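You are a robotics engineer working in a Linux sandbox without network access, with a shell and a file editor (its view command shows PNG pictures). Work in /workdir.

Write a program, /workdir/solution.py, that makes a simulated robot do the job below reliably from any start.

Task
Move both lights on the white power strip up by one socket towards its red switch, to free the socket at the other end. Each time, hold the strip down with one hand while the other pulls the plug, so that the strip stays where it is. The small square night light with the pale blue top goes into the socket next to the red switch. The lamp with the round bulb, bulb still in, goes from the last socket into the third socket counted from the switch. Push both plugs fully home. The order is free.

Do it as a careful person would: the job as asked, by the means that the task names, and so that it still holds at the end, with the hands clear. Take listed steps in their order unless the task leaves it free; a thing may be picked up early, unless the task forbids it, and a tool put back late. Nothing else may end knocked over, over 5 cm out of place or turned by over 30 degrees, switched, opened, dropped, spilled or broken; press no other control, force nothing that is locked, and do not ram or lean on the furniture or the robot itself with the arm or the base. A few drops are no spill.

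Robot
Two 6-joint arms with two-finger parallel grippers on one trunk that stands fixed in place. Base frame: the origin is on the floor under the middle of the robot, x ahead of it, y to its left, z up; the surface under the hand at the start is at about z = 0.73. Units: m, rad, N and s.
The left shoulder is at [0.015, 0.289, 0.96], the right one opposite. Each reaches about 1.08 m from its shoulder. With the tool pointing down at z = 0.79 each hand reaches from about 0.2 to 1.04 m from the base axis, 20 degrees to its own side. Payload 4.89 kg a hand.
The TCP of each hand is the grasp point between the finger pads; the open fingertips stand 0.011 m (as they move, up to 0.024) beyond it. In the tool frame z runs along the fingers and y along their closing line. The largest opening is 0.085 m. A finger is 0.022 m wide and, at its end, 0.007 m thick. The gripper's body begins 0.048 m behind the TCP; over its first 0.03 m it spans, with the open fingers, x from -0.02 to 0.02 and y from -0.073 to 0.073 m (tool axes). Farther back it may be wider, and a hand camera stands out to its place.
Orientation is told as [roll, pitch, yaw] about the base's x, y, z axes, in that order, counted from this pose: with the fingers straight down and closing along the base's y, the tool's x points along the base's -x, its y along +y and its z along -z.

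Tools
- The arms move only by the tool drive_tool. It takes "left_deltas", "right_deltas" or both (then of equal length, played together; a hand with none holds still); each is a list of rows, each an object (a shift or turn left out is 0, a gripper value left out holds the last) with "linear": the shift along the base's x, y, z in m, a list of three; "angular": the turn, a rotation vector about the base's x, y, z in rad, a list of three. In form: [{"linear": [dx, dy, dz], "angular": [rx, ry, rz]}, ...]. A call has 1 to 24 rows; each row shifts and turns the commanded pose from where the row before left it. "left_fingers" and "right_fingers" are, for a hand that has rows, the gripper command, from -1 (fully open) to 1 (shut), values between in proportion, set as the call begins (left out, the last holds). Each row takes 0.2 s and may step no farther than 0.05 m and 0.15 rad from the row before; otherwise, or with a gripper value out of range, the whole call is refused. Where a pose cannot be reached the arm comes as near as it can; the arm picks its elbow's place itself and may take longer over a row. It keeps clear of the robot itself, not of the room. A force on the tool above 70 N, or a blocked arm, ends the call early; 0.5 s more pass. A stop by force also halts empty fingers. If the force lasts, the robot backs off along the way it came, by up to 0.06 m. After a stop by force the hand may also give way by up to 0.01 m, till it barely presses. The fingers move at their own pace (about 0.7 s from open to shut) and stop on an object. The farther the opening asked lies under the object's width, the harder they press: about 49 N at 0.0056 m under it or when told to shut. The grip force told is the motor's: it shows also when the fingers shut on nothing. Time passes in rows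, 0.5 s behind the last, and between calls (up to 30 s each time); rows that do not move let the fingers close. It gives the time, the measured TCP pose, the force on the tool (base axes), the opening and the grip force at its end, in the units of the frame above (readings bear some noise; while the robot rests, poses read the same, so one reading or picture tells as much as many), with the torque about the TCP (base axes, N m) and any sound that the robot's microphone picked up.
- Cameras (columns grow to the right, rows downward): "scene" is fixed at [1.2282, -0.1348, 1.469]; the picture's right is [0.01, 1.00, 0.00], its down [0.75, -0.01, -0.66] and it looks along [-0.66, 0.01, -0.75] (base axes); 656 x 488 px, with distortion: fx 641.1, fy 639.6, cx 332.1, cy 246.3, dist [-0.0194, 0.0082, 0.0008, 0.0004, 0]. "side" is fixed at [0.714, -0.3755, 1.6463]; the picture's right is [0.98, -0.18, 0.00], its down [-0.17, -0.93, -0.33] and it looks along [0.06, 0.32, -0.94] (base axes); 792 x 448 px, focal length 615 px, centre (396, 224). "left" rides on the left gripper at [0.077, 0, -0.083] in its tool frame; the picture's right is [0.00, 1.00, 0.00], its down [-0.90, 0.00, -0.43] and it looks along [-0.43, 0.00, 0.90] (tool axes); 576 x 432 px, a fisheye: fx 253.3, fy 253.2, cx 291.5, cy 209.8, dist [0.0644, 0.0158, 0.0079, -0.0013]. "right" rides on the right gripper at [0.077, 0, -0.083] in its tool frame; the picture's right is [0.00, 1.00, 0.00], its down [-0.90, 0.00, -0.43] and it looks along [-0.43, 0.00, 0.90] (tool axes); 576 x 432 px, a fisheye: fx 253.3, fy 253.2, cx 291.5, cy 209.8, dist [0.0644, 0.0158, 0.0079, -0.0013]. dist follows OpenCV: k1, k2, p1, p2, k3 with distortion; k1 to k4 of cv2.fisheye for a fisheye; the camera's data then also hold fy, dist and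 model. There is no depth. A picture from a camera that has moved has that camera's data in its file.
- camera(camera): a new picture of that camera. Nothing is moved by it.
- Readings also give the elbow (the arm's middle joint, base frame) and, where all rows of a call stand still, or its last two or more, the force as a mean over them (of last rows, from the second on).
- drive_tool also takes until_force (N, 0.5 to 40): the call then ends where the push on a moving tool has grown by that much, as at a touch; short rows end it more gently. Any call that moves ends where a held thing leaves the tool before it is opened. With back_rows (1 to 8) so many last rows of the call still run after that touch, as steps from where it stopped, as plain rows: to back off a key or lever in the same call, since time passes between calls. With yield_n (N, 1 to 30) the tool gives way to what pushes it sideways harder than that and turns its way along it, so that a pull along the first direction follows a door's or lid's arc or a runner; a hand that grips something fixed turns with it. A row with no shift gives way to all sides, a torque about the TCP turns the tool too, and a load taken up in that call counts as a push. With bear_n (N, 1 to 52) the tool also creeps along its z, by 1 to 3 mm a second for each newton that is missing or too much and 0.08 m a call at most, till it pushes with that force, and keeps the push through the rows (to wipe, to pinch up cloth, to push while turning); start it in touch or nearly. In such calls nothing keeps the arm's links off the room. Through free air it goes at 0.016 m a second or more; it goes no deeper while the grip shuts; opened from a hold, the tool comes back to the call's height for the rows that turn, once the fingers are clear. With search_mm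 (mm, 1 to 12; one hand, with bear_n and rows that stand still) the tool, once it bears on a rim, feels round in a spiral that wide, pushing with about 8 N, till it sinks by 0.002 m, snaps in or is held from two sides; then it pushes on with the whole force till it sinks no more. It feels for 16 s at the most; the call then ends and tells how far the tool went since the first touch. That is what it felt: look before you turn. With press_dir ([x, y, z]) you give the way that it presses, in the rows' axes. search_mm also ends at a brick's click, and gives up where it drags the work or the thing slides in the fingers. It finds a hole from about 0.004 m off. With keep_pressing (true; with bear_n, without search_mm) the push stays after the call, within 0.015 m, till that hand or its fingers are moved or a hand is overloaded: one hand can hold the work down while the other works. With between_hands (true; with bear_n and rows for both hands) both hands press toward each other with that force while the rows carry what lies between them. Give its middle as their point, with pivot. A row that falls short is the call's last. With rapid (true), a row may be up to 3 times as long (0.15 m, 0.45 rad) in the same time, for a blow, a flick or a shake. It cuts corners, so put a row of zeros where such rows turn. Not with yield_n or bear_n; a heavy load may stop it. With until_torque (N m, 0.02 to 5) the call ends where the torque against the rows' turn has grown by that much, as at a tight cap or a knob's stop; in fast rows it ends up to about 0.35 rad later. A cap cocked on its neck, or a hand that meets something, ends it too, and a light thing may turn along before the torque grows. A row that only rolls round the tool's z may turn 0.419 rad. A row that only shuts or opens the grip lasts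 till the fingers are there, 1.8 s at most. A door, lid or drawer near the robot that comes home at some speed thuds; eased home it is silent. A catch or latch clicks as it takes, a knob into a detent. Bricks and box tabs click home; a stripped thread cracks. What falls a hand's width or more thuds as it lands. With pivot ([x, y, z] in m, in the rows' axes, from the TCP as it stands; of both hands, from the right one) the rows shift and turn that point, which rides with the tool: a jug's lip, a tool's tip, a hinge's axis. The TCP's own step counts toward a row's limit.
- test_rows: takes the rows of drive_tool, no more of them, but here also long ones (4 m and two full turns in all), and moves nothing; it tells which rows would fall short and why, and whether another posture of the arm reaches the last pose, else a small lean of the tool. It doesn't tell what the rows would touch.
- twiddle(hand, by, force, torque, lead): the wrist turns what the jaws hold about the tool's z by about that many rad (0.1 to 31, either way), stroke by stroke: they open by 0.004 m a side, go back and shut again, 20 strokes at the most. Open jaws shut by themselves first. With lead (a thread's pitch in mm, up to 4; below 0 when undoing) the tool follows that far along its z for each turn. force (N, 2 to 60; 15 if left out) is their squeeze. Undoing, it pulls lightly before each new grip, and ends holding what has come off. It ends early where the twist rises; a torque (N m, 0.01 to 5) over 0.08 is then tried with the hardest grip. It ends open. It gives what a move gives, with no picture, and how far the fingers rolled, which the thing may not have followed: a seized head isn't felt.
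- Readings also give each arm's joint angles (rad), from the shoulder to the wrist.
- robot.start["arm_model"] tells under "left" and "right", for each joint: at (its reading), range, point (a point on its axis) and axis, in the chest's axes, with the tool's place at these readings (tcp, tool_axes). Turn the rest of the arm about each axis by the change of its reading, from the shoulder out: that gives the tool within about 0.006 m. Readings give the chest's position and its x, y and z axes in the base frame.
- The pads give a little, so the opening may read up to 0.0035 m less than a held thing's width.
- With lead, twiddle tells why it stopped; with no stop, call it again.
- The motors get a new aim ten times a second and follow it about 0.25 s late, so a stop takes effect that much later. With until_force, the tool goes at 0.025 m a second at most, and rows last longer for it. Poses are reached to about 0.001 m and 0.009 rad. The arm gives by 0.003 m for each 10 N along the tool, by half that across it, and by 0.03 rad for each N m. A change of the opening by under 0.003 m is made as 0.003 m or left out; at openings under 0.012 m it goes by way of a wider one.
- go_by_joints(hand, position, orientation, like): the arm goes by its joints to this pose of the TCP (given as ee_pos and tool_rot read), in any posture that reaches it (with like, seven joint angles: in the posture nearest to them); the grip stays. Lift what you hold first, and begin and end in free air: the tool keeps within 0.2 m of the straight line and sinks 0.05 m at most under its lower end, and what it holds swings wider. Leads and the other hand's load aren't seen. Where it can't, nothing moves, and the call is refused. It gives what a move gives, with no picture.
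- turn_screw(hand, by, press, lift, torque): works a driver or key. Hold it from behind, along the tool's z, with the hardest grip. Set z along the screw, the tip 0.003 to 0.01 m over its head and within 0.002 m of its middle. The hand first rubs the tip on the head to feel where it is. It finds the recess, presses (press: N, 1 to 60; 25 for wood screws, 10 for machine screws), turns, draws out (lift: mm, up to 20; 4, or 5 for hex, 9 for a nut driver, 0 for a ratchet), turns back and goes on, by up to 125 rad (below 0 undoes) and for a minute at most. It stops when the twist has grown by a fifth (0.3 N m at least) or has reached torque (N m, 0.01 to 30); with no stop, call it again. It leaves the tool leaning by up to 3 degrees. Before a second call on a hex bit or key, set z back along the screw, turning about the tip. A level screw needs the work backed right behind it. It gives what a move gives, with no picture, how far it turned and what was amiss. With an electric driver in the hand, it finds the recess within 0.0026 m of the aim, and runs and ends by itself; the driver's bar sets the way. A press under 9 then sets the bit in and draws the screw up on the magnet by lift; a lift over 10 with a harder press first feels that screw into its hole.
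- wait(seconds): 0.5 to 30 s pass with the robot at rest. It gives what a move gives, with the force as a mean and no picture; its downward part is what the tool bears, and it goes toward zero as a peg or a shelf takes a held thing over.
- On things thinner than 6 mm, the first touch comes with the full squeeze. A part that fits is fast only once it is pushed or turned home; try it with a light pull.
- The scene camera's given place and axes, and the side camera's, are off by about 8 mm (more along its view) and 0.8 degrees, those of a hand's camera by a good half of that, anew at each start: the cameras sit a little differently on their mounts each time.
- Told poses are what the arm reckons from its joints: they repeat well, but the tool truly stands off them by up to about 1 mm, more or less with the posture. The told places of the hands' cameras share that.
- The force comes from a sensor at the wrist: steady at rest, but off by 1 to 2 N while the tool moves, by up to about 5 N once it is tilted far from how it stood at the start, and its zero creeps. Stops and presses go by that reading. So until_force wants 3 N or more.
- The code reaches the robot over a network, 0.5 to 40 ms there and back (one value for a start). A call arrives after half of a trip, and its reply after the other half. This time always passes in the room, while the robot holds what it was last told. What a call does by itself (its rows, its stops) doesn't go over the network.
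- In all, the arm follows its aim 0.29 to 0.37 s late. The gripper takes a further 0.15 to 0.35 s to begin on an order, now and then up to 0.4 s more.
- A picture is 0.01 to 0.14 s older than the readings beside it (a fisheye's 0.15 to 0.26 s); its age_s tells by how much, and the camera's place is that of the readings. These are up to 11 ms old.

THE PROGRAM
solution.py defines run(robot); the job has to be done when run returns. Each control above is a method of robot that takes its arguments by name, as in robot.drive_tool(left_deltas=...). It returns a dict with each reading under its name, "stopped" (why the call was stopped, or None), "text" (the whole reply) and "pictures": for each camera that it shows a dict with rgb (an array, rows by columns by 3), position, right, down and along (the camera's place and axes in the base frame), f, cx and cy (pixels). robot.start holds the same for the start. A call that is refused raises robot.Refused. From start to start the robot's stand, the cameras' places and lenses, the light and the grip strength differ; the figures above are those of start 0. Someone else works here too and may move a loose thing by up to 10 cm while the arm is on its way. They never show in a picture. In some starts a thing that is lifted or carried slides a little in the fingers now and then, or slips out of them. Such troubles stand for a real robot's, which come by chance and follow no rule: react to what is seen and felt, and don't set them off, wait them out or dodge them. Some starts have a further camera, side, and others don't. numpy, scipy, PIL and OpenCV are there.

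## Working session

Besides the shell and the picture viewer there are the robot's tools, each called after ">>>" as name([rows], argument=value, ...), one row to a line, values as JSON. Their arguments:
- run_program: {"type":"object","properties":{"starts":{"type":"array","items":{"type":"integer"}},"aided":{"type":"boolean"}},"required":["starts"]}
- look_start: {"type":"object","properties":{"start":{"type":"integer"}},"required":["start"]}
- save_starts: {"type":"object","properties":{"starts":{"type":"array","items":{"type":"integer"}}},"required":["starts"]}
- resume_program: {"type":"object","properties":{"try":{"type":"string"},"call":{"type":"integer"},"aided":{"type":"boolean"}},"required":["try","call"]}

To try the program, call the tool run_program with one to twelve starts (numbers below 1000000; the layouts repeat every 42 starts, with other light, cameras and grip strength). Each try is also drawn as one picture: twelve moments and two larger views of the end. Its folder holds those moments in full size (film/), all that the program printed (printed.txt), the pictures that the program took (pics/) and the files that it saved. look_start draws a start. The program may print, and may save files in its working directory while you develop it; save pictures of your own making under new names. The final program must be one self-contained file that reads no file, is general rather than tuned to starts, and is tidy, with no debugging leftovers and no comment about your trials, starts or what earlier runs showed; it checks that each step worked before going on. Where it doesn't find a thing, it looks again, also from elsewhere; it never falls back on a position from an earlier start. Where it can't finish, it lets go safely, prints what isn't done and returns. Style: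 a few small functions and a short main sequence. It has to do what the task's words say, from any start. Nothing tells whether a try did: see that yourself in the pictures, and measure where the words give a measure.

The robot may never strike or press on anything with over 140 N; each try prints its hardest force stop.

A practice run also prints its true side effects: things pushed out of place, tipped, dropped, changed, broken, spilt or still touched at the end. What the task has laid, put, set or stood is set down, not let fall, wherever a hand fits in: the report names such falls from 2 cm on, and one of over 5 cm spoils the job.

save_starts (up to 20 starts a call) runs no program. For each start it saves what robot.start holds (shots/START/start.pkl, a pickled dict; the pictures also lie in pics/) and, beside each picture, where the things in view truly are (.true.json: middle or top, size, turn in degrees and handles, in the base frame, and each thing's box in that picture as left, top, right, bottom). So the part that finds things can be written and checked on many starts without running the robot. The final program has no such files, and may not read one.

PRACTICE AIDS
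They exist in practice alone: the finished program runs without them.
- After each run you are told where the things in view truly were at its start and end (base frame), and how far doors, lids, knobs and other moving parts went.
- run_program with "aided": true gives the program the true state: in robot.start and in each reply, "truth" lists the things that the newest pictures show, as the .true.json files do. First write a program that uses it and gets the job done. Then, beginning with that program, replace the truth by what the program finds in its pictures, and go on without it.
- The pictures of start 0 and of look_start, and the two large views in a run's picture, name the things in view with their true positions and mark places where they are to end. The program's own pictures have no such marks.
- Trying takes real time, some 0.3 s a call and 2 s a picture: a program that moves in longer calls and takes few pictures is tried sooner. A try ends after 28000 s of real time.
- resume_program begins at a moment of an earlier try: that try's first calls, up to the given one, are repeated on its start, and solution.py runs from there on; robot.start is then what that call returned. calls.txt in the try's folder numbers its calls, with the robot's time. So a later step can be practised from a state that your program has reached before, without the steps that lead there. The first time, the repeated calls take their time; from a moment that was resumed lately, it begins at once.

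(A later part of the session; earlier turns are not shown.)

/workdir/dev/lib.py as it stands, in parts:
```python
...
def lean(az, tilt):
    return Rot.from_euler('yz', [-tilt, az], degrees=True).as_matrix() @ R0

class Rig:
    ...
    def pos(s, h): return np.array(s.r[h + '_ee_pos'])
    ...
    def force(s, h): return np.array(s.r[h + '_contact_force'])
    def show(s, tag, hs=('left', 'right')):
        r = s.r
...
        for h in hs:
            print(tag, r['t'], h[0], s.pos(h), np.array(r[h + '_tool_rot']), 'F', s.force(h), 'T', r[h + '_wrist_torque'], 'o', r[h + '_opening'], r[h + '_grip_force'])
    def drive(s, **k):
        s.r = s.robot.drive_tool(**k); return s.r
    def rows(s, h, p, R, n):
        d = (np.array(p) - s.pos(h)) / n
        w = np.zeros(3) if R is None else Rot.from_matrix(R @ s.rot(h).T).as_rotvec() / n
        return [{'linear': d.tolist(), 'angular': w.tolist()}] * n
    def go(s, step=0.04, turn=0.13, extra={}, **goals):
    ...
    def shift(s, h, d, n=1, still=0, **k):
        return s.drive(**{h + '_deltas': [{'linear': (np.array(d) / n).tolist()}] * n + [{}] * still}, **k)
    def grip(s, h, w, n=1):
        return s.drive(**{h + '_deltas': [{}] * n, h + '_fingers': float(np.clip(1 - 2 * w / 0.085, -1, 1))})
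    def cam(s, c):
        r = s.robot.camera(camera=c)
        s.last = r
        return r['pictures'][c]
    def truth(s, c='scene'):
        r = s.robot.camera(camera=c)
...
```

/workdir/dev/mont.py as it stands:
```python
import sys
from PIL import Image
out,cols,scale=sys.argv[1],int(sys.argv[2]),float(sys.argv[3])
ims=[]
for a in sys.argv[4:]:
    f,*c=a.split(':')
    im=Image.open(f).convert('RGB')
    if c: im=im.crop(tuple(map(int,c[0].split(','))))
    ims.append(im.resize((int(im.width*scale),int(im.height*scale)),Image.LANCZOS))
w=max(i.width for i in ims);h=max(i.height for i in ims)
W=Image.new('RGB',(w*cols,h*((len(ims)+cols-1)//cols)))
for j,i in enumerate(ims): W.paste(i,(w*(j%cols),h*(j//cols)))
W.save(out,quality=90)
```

View /workdir/pics/a.jpg

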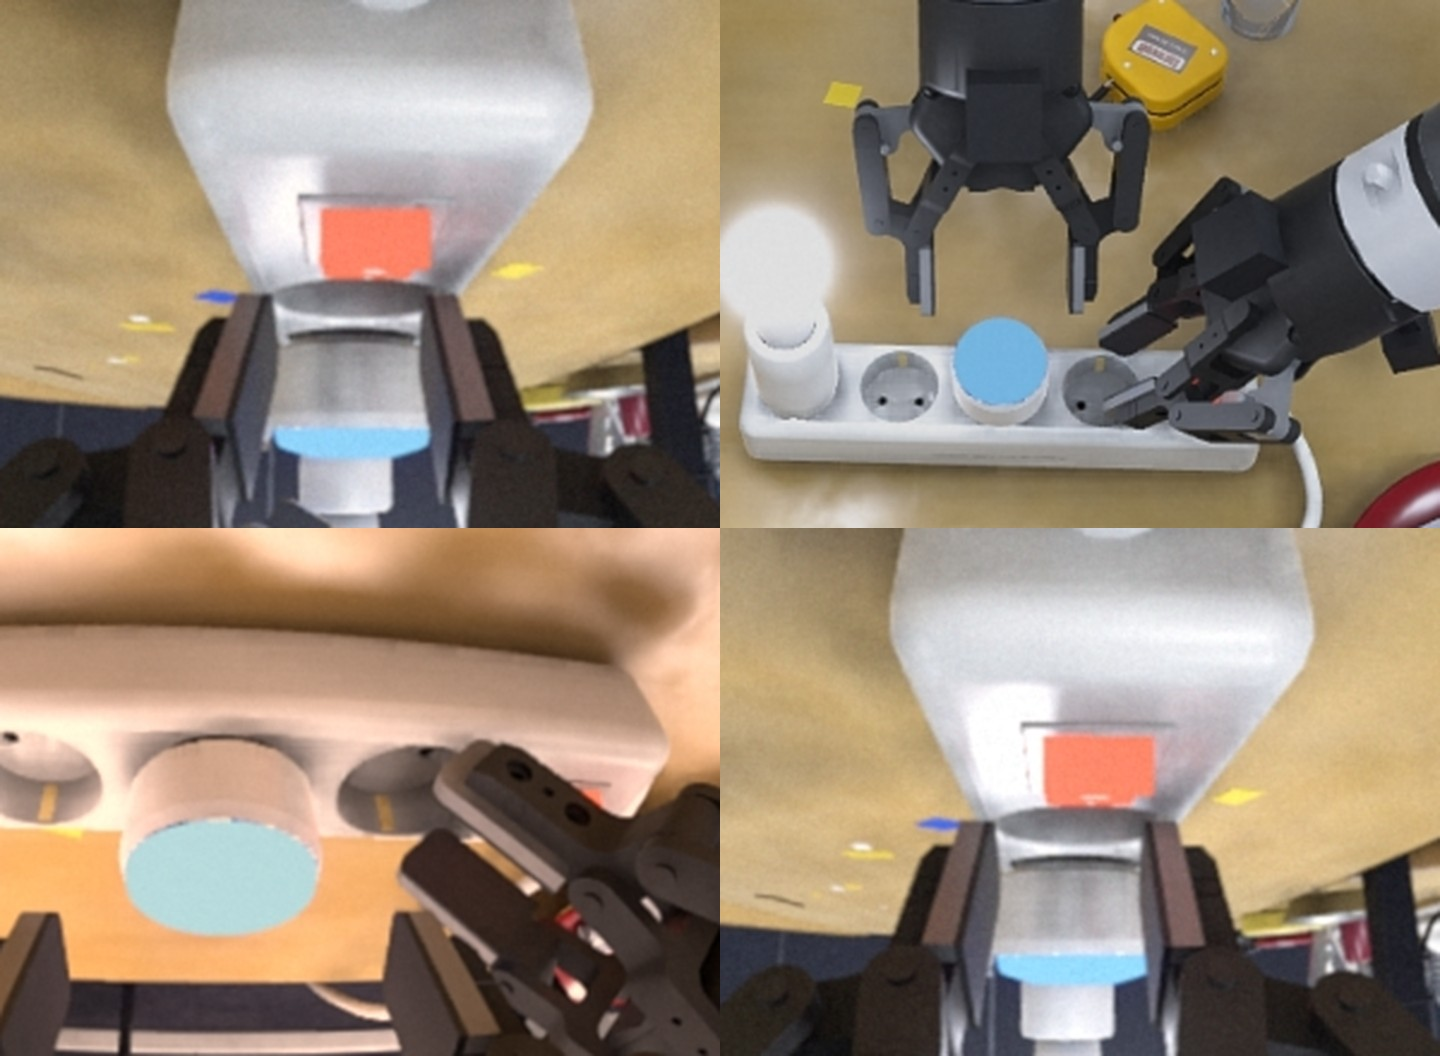

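```bash
cd /workdir
cat > dev/e3.py <<'E'
def find(r, name):
    return [t for t in r['truth'] if t['name'] == name][0]

def run(robot):
    g = Rig(robot)
    c = np.array(find(robot.start, 'power strip')['centre']) + [0, 0, 0.02]
    RL = lean(-90, 40); RR = lean(0, 30)
    tip = RL @ [0.011, 0, 0.0225]
    hold = c + [0, 0.066, 0] - tip
    g.go(right=(c + [-0.06, 0.0, 0.2], RR), left=(hold + [0, 0.05, 0.2], RL), extra={'right_fingers': -0.45, 'left_fingers': 0.3})
    g.go(right=(c + [-0.02, 0.0, 0.07], RR), left=(hold + [0, 0, 0.008], RL))
    g.go(right=(c + [0, 0.0, 0.028], RR), step=0.01); g.show('around')
    if g.r['stopped']: return
    g.shift('left', [0, 0, -0.02], 10, until_force=4); g.show('touch', ['left'])
    for i in range(8):
        g.shift('left', [0, 0, -0.002], 1, 2); g.show('press', ['left'])
        if g.force('left')[2] > 38: break
    g.truth()
    g.cam('right')
    g.grip('right', 0, 3); g.show('grip')
    g.cam('right')
    for i in range(9):
        g.shift('right', [0, 0, 0.003], 1, 2); g.show('pull')
    g.truth()
    g.shift('right', [0, 0, 0.015], 3, 2); g.show('out')
    g.truth(); g.cam('right'); g.cam('left')
E
python3 - <<'E'
s=open('dev/lib.py').read()
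s=s.replace('''        print(f"[{tag}] t={r['t']} stopped={r['stopped']}")
''','''        if r['stopped']: print('   STOP', r['stopped'])
''').replace("print('   ', h[0],","print(tag, r['t'], h[0],")
s=s.replace('''        for t in r.get('truth', []):
            if any(k in t['name'] for k in ('power strip', 'plug-in', 'bulb')):
                print('      T', t['name'], t['centre'], t.get('yaw'), t.get('tilt'), t.get('foot_top_z'))''','''        print('   T', *[f"{t['name'][-6:]} {t['centre']} {t.get('yaw')} {t.get('tilt')};" for t in r.get('truth', []) if t['name'] in ('power strip', 'plug-in night light', 'plug-in lamp holder')])''')
open('dev/lib.py','w').write(s)
E
cat dev/lib.py dev/e3.py > solution.py
```

```text
(no output)
```

>>> run_program(starts=[0], aided=true)

```text
start 0: the program ran to its end; ended at 34 s after 30 calls; force stops 0; side effects: power strip was pushed out of place; power strip is still touched; night light is still touched; picture: runs/005_start0/film.png
truly, at the start (base frame, m): power strip middle [0.875, -0.13, 0.75], turned -90.0 degrees; plug-in night light middle [0.875, -0.13, 0.77], turned -90.0 degrees; plug-in lamp holder middle [0.875, -0.232, 0.783], turned -90.0 degrees; third strip socket middle [0.875, -0.181, 0.733], slid to 0.0 (shut 0.0, open 0.0); steel nail middle [0.435, -0.197, 0.835], turned -97.0 degrees; steel nail middle [0.458, -0.013, 0.835], turned -97.0 degrees; steel nail middle [0.441, -0.15, 0.835], turned -97.0 degrees; steel nail middle [0.453, -0.057, 0.835], turned -97.0 degrees; frosted plastic glass middle [0.598, 0.041, 0.763], turned -70.0 degrees; plastic spoon middle [0.417, 0.204, 0.785], turned -149.0 degrees; steel nail middle [0.445, -0.103, 0.835], turned -97.0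 degrees; large plastic mug middle [0.401, 0.211, 0.773], turned 120.0 degrees; white tape marker middle [0.635, -0.529, 0.73], turned -152.0 degrees; measuring tape hook middle [0.611, -0.019, 0.747], slid to -0.0 (shut 0.0, open 0.045); yellow tape marker middle [0.66, -0.509, 0.73], turned -128.0 degrees; tape measure middle [0.651, -0.028, 0.747], turned -143.0 degrees
truly, at the end (base frame, m): power strip middle [0.878, -0.134, 0.778], turned -92.0 degrees; plug-in night light middle [0.878, -0.132, 0.8], turned -91.0 degrees; plug-in lamp holder middle [0.875, -0.226, 0.833], turned -91.0 degrees; third strip socket middle [0.877, -0.187, 0.773], slid to -0.0 (shut 0.0, open 0.0); power strip switch middle [0.881, -0.035, 0.779], turned to 12.0 degrees (shut -12.0, open 12.0); led light bulb middle [0.875, -0.21, 0.905], turned -91.0 degrees; yellow tape marker middle [0.947, -0.195, 0.73], turned -114.0 degrees; blue tape marker middle [0.808, -0.244, 0.73], turned -134.0 degrees; wrist strap middle [0.693, -0.1, 0.736]; crumpled tissue middle [0.993, 0.105, 0.747], its own corners [[0.968, 0.05, 0.752], [0.959, 0.044, 0.759], [1.058, 0.075, 0.739], [1.054, 0.074, 0.734]], 28% lying open; white tape marker middle [0.824, -0.325, 0.73], turned -104.0 degrees; deep plastic plate middle [1.012, 0.115, 0.746], turned -90.0 degrees; tape measure middle [0.651, -0.028, 0.747], turned -143.0 degrees; white tape marker middle [0.742, -0.309, 0.73], turned -99.0 degrees; red tape marker middle [0.954, -0.348, 0.73], turned -102.0 degrees; yellow tape marker middle [0.659, -0.222, 0.73], turned -101.0 degrees
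truly, parts that move: third strip socket slides from 0 (shut) to 0 (open) mm: 0 at the start, 0 to 0 on the way, -0 at the end; measuring tape hook slides from 0 (shut) to 45 (open) mm: -0 at the start, -0 to -0 on the way, -0 at the end; power strip switch turns from -12 (shut) to 12 (open) degrees: 12 at the start, 12 to 12 on the way, 12 at the end; tape lock slider slides from 0 (shut) to 7 (open) mm: 0 at the start, 0 to 0 on the way, 0 at the end
.569] F [ 1.2 -0.1  5.3] T [0.14, 0.12, -0.12] o 0.0305 0.7
pull 23.3 r [ 0.8741 -0.1306  0.7985] [ 0.    -0.522  0.007] F [-0.3 -0.6 -5.7] T [0.1, 0.04, 0.1] o 0.0483 47.5
pull 24.4 l [ 0.878  -0.057   0.7962] [ 0.    -0.721 -1.569] F [2.1 0.9 7.2] T [0.14, 0.06, -0.06] o 0.0305 0.5
pull 24.4 r [ 0.8746 -0.131   0.8014] [-0.007 -0.52   0.01 ] F [-1.  -1.1 -8.1] T [-0.09, 0.09, 0.1] o 0.0483 47.4
pull 25.6 l [ 0.8781 -0.0568  0.797 ] [ 0.002 -0.721 -1.569] F [2.2 1.2 9. ] T [0.16, 0.12, -0.09] o 0.0305 0.4
pull 25.6 r [ 0.8748 -0.1309  0.8038] [-0.007 -0.52   0.01 ] F [-1.  -1.4 -9.2] T [-0.1, 0.12, 0.09] o 0.0483 47.2
pull 26.9 l [ 0.8781 -0.0563  0.7981] [ 0.    -0.721 -1.569] F [ 1.8  2.2 11.5] T [0.19, 0.16, -0.11] o 0.0305 0.2
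pull 26.9 r [ 0.8748 -0.131   0.8066] [-0.009 -0.52   0.01 ] F [ -0.4  -2.  -10.9] T [-0.15, 0.1, 0.06] o 0.0483 47.6
pull 28.0 l [ 0.8782 -0.056   0.7996] [ 0.    -0.723 -1.569] F [ 1.6  2.5 13.3] T [0.13, 0.2, -0.11] o 0.0305 0.6
pull 28.0 r [ 0.8748 -0.1311  0.8095] [-0.01 -0.52  0.01] F [ -0.4  -2.2 -12.5] T [-0.16, 0.08, 0.07] o 0.0483 47.5
pull 29.2 l [ 0.8779 -0.0559  0.8007] [ 0.    -0.717 -1.571] F [ 1.   2.  15.5] T [0.15, 0.24, -0.16] o 0.0305 0.9
pull 29.2 r [ 0.8746 -0.1308  0.812 ] [-0.014 -0.522  0.012] F [  0.3  -3.2 -13.4] T [-0.26, 0.01, 0.04] o 0.0483 46.8
pull 30.4 l [ 0.8785 -0.056   0.8017] [ 0.001 -0.719 -1.569] F [ 1.4  1.9 17.4] T [0.1, 0.28, -0.1] o 0.0305 1.0
pull 30.4 r [ 0.8751 -0.1309  0.815 ] [-0.012 -0.52   0.012] F [ -0.9  -1.3 -15.2] T [-0.25, 0.0, 0.06] o 0.0483 47.6
pull 31.6 l [ 0.8783 -0.0563  0.8025] [ 0.002 -0.721 -1.573] F [ 0.6  1.3 19.2] T [0.06, 0.24, -0.12] o 0.0305 1.6
pull 31.6 r [ 0.8749 -0.1313  0.8171] [-0.02  -0.522  0.016] F [  0.5  -0.5 -18. ] T [-0.54, 0.05, 0.03] o 0.0483 47.3
pull 32.8 l [ 0.8784 -0.0561  0.8037] [ 0.003 -0.721 -1.574] F [ 0.2  1.3 21.1] T [0.09, 0.25, -0.14] o 0.0305 1.0
pull 32.8 r [ 0.875  -0.1305  0.8196] [-0.028 -0.522  0.019] F [  0.8  -1.2 -20.1] T [-0.68, 0.04, 0.05] o 0.0483 47.6
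   T  strip [0.878, -0.131, 0.769] -91.0 9;  light [0.878, -0.131, 0.791] -91.0 2; holder [0.876, -0.227, 0.817] -91.0 9;
out 34.4 l [ 0.8788 -0.0574  0.8079] [ 0.009 -0.729 -1.578] F [ 0.3 -2.4 28.2] T [-0.05, 0.27, -0.16] o 0.0305 1.4
out 34.4 r [ 0.8748 -0.1301  0.8303] [-0.04  -0.515  0.028] F [  0.8   2.6 -27.8] T [-1.06, 0.08, 0.05] o 0.0489 48.7
   T  strip [0.878, -0.134, 0.778] -92.0 13;  light [0.878, -0.132, 0.8] -91.0 6; holder [0.875, -0.226, 0.833] -91.0 13;
```

```bash
cd /workdir; head -22 runs/005_start0/printed.txt
```

```text
around 8.1 l [ 0.8751 -0.058   0.802 ] [ 0.    -0.696 -1.571] F [1.1 0.4 2.3] T [0.16, 0.1, -0.1] o 0.03 0.1
around 8.1 r [ 0.8745 -0.1308  0.7981] [ 0.    -0.524  0.007] F [-0.2 -0.9  0.6] T [0.11, 0.05, 0.1] o 0.0624 0.0
   STOP stopped in row 7 (left hand): the force on the tool changed by as much as was asked; the commanded pose now lies on the row's line, as far along as the tool got
touch 10.0 l [ 0.8753 -0.058   0.7947] [ 0.    -0.696 -1.571] F [1.3 0.5 2.7] T [0.17, 0.11, -0.11] o 0.03 0.1
press 11.2 l [ 0.8753 -0.058   0.7946] [ 0.    -0.698 -1.571] F [0.7 0.4 6.2] T [0.18, 0.16, -0.11] o 0.0305 1.0
press 12.4 l [ 0.8753 -0.0579  0.7946] [ 0.    -0.702 -1.571] F [-0.8  0.5  9.4] T [0.14, 0.2, -0.06] o 0.0305 0.8
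press 13.6 l [ 0.8754 -0.0578  0.7946] [ 0.    -0.705 -1.573] F [-1.5  0.8 12.7] T [0.15, 0.26, -0.11] o 0.0305 1.1
press 14.8 l [ 0.8754 -0.0578  0.7945] [ 0.    -0.707 -1.572] F [-2.4  1.  15.9] T [0.13, 0.28, -0.09] o 0.0305 0.9
press 15.9 l [ 0.8755 -0.0577  0.7945] [ 0.    -0.709 -1.573] F [-3.1  1.3 19.2] T [0.1, 0.33, -0.08] o 0.0305 2.2
press 17.1 l [ 0.8756 -0.0577  0.7944] [ 0.    -0.71  -1.573] F [-3.8  1.3 22.5] T [0.09, 0.39, -0.11] o 0.0308 2.7
press 18.9 l [ 0.877  -0.0578  0.7943] [ 0.007 -0.709 -1.574] F [-1.2  3.6 27.5] T [0.09, 0.41, -0.2] o 0.0313 3.1
   STOP stopped in row 3 (left hand): the held thing left the tool; the commanded pose is now the measured one
press 20.2 l [ 0.8777 -0.057   0.7946] [ 0.002 -0.719 -1.571] F [1.4 0.2 2.9] T [0.23, 0.1, -0.12] o 0.0305 0.1
   T  strip [0.877, -0.13, 0.75] -91.0 0;  light [0.877, -0.13, 0.77] -90.0 0; holder [0.876, -0.232, 0.783] -90.0 0;
grip 22.1 l [ 0.8775 -0.057   0.7945] [-0.002 -0.721 -1.569] F [ 1.1 -0.3  4.9] T [0.16, 0.11, -0.13] o 0.0305 0.9
grip 22.1 r [ 0.8739 -0.1306  0.7985] [ 0.    -0.524  0.007] F [ 0.1 -0.9  0.3] T [0.11, 0.05, 0.1] o 0.0483 47.1
pull 23.3 l [ 0.8777 -0.0569  0.7945] [-0.002 -0.721 -1.569] F [ 1.2 -0.1  5.3] T [0.14, 0.12, -0.12] o 0.0305 0.7
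pull 23.3 r [ 0.8741 -0.1306  0.7985] [ 0.    -0.522  0.007] F [-0.3 -0.6 -5.7] T [0.1, 0.04, 0.1] o 0.0483 47.5
pull 24.4 l [ 0.878  -0.057   0.7962] [ 0.    -0.721 -1.569] F [2.1 0.9 7.2] T [0.14, 0.06, -0.06] o 0.0305 0.5
pull 24.4 r [ 0.8746 -0.131   0.8014] [-0.007 -0.52   0.01 ] F [-1.  -1.1 -8.1] T [-0.09, 0.09, 0.1] o 0.0483 47.4
pull 25.6 l [ 0.8781 -0.0568  0.797 ] [ 0.002 -0.721 -1.569] F [2.2 1.2 9. ] T [0.16, 0.12, -0.09] o 0.0305 0.4
pull 25.6 r [ 0.8748 -0.1309  0.8038] [-0.007 -0.52   0.01 ] F [-1.  -1.4 -9.2] T [-0.1, 0.12, 0.09] o 0.0483 47.2
```

```bash
cd /workdir
cat >> dev/lib.py <<'E'
    def zero(s, h):
        s.drive(**{h + '_deltas': [{}] * 2})
        if not hasattr(s, 'z0'): s.z0 = {}
        s.z0[h] = s.force(h)
    def load(s, h): return s.force(h) - s.z0[h]
    def press(s, h, target, tag='press', most=0.007):
        for i in range(14):
            f = s.load(h)
            if abs(f[2] - target) < 2 and np.hypot(*f[:2]) < 1.5: break
            dz = np.clip((f[2] - target) * 0.0005, -most, most)
            s.shift(h, [f[0] * 0.0003, f[1] * 0.0003, dz], 1); s.show(tag, [h])

def find(r, name):
    return [t for t in r['truth'] if t['name'] == name][0]
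E
cat > dev/e4.py <<'E'
def run(robot):
    g = Rig(robot)
    c = np.array(find(robot.start, 'power strip')['centre']) + [0, 0, 0.02]
    RL = lean(-90, 38); RR = lean(0, 30)
    hold = c + [0, 0.052, -0.003]
    g.go(right=(c + [-0.06, 0.0, 0.2], RR), left=(hold + [0, 0.08, 0.2], RL), extra={'right_fingers': -0.45, 'left_fingers': -0.6})
    g.truth()
    c = np.array(find(g.last, 'power strip')['centre']) + [0, 0, 0.02]
    hold = c + [0, 0.052, -0.003]
    g.go(right=(c + [-0.02, 0.0, 0.07], RR), left=(hold + [0, 0.035, 0.045], RL))
    g.go(right=(c + [0, 0.0, 0.028], RR), step=0.01); g.show('around')
    if g.r['stopped']: return
    for d in (0.05, 0.045, 0.04, 0.035, 0.03):
        print(d, robot.test_rows(left_deltas=g.rows('left', c + [0, d, -0.003], RL, 1))['text'][:150])
    g.go(left=(hold, RL), step=0.01); g.show('beside')
    if g.r['stopped']: return
    g.zero('left'); g.zero('right')
    g.grip('left', 0, 3); g.show('lgrip', ['left'])
    g.press('left', 52)
    g.truth(); g.cam('left')
    g.grip('right', 0, 3); g.show('grip')
    g.cam('right')
    p0 = g.pos('right')
    for i in range(14):
        f = g.load('right')
        g.shift('right', [f[0] * 0.0002, f[1] * 0.0002, 0.003], 1); g.show('pull', ['right'])
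        if g.pos('right')[2] - p0[2] > 0.025: break
    g.truth()
    g.shift('right', [0, 0, p0[2] + 0.042 - g.pos('right')[2]], 3, 2); g.show('out')
    g.truth(); g.cam('right'); g.cam('left')
E
cat dev/lib.py dev/e4.py > solution.py
```

```text
(no output)
```

>>> run_program(starts=[0], aided=true)

```text
start 0: the program crashed; ended at 4 s after 2 calls; force stops 0; side effects: none; picture: runs/006_start0/film.png
truly, at the start (base frame, m): power strip middle [0.875, -0.13, 0.75], turned -90.0 degrees; plug-in night light middle [0.875, -0.13, 0.77], turned -90.0 degrees; plug-in lamp holder middle [0.875, -0.232, 0.783], turned -90.0 degrees; third strip socket middle [0.875, -0.181, 0.733], slid to 0.0 (shut 0.0, open 0.0); steel nail middle [0.435, -0.197, 0.835], turned -97.0 degrees; steel nail middle [0.458, -0.013, 0.835], turned -97.0 degrees; steel nail middle [0.441, -0.15, 0.835], turned -97.0 degrees; steel nail middle [0.453, -0.057, 0.835], turned -97.0 degrees; frosted plastic glass middle [0.598, 0.041, 0.763], turned -70.0 degrees; plastic spoon middle [0.417, 0.204, 0.785], turned -149.0 degrees; steel nail middle [0.445, -0.103, 0.835], turned -97.0 degrees; large plastic mug middle [0.401, 0.211, 0.773], turned 120.0 degrees; white tape marker middle [0.635, -0.529, 0.73], turned -152.0 degrees; measuring tape hook middle [0.611, -0.019, 0.747], slid to -0.0 (shut 0.0, open 0.045); yellow tape marker middle [0.66, -0.509, 0.73], turned -128.0 degrees; tape measure middle [0.651, -0.028, 0.747], turned -143.0 degrees
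truly, at the end (base frame, m): power strip middle [0.875, -0.13, 0.75], turned -90.0 degrees; plug-in night light middle [0.875, -0.13, 0.77], turned -90.0 degrees; plug-in lamp holder middle [0.875, -0.232, 0.783], turned -90.0 degrees; third strip socket middle [0.875, -0.181, 0.733], slid to 0.0 (shut 0.0, open 0.0); led light bulb middle [0.875, -0.232, 0.857], turned -90.0 degrees; power strip switch middle [0.875, -0.033, 0.772], turned to 12.0 degrees (shut -12.0, open 12.0); blue tape marker middle [0.808, -0.244, 0.73], turned -134.0 degrees; wrist strap middle [0.693, -0.1, 0.736]; crumpled tissue middle [0.993, 0.105, 0.747], its own corners [[0.968, 0.05, 0.752], [0.959, 0.044, 0.759], [1.058, 0.075, 0.739], [1.054, 0.074, 0.734]], 28% lying open; yellow tape marker middle [0.947, -0.195, 0.73], turned -114.0 degrees; deep plastic plate middle [1.012, 0.115, 0.746], turned -90.0 degrees; tape measure middle [0.651, -0.028, 0.747], turned -143.0 degrees; yellow tape marker middle [0.659, -0.222, 0.73], turned -101.0 degrees; white tape marker middle [0.742, -0.309, 0.73], turned -99.0 degrees; tape lock slider middle [0.619, -0.047, 0.747], slid to 0.0 (shut 0.0, open 0.007); white tape marker middle [0.824, -0.325, 0.73], turned -104.0 degrees
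truly, parts that move: third strip socket slides from 0 (shut) to 0 (open) mm: 0 at the start, 0 to 0 on the way, 0 at the end; measuring tape hook slides from 0 (shut) to 45 (open) mm: -0 at the start, -0 to -0 on the way, -0 at the end; power strip switch turns from -12 (shut) to 12 (open) degrees: 12 at the start, 12 to 12 on the way, 12 at the end; tape lock slider slides from 0 (shut) to 7 (open) mm: 0 at the start, 0 to 0 on the way, 0 at the end
   T  strip [0.875, -0.13, 0.75] -90.0 0;  light [0.875, -0.13, 0.77] -90.0 0; holder [0.875, -0.232, 0.783] -90.0 0;
Traceback (most recent call last):
  File "solution.py", line 70, in run
    c = np.array(find(g.last, 'power strip')['centre']) + [0, 0, 0.02]
                      ^^^^^^
AttributeError: 'Rig' object has no attribute 'last'
```

```bash
cd /workdir; head -20 runs/006_start0/printed.txt
```

```text
   T  strip [0.875, -0.13, 0.75] -90.0 0;  light [0.875, -0.13, 0.77] -90.0 0; holder [0.875, -0.232, 0.783] -90.0 0;
Traceback (most recent call last):
  File "solution.py", line 70, in run
    c = np.array(find(g.last, 'power strip')['centre']) + [0, 0, 0.02]
                      ^^^^^^
AttributeError: 'Rig' object has no attribute 'last'
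```

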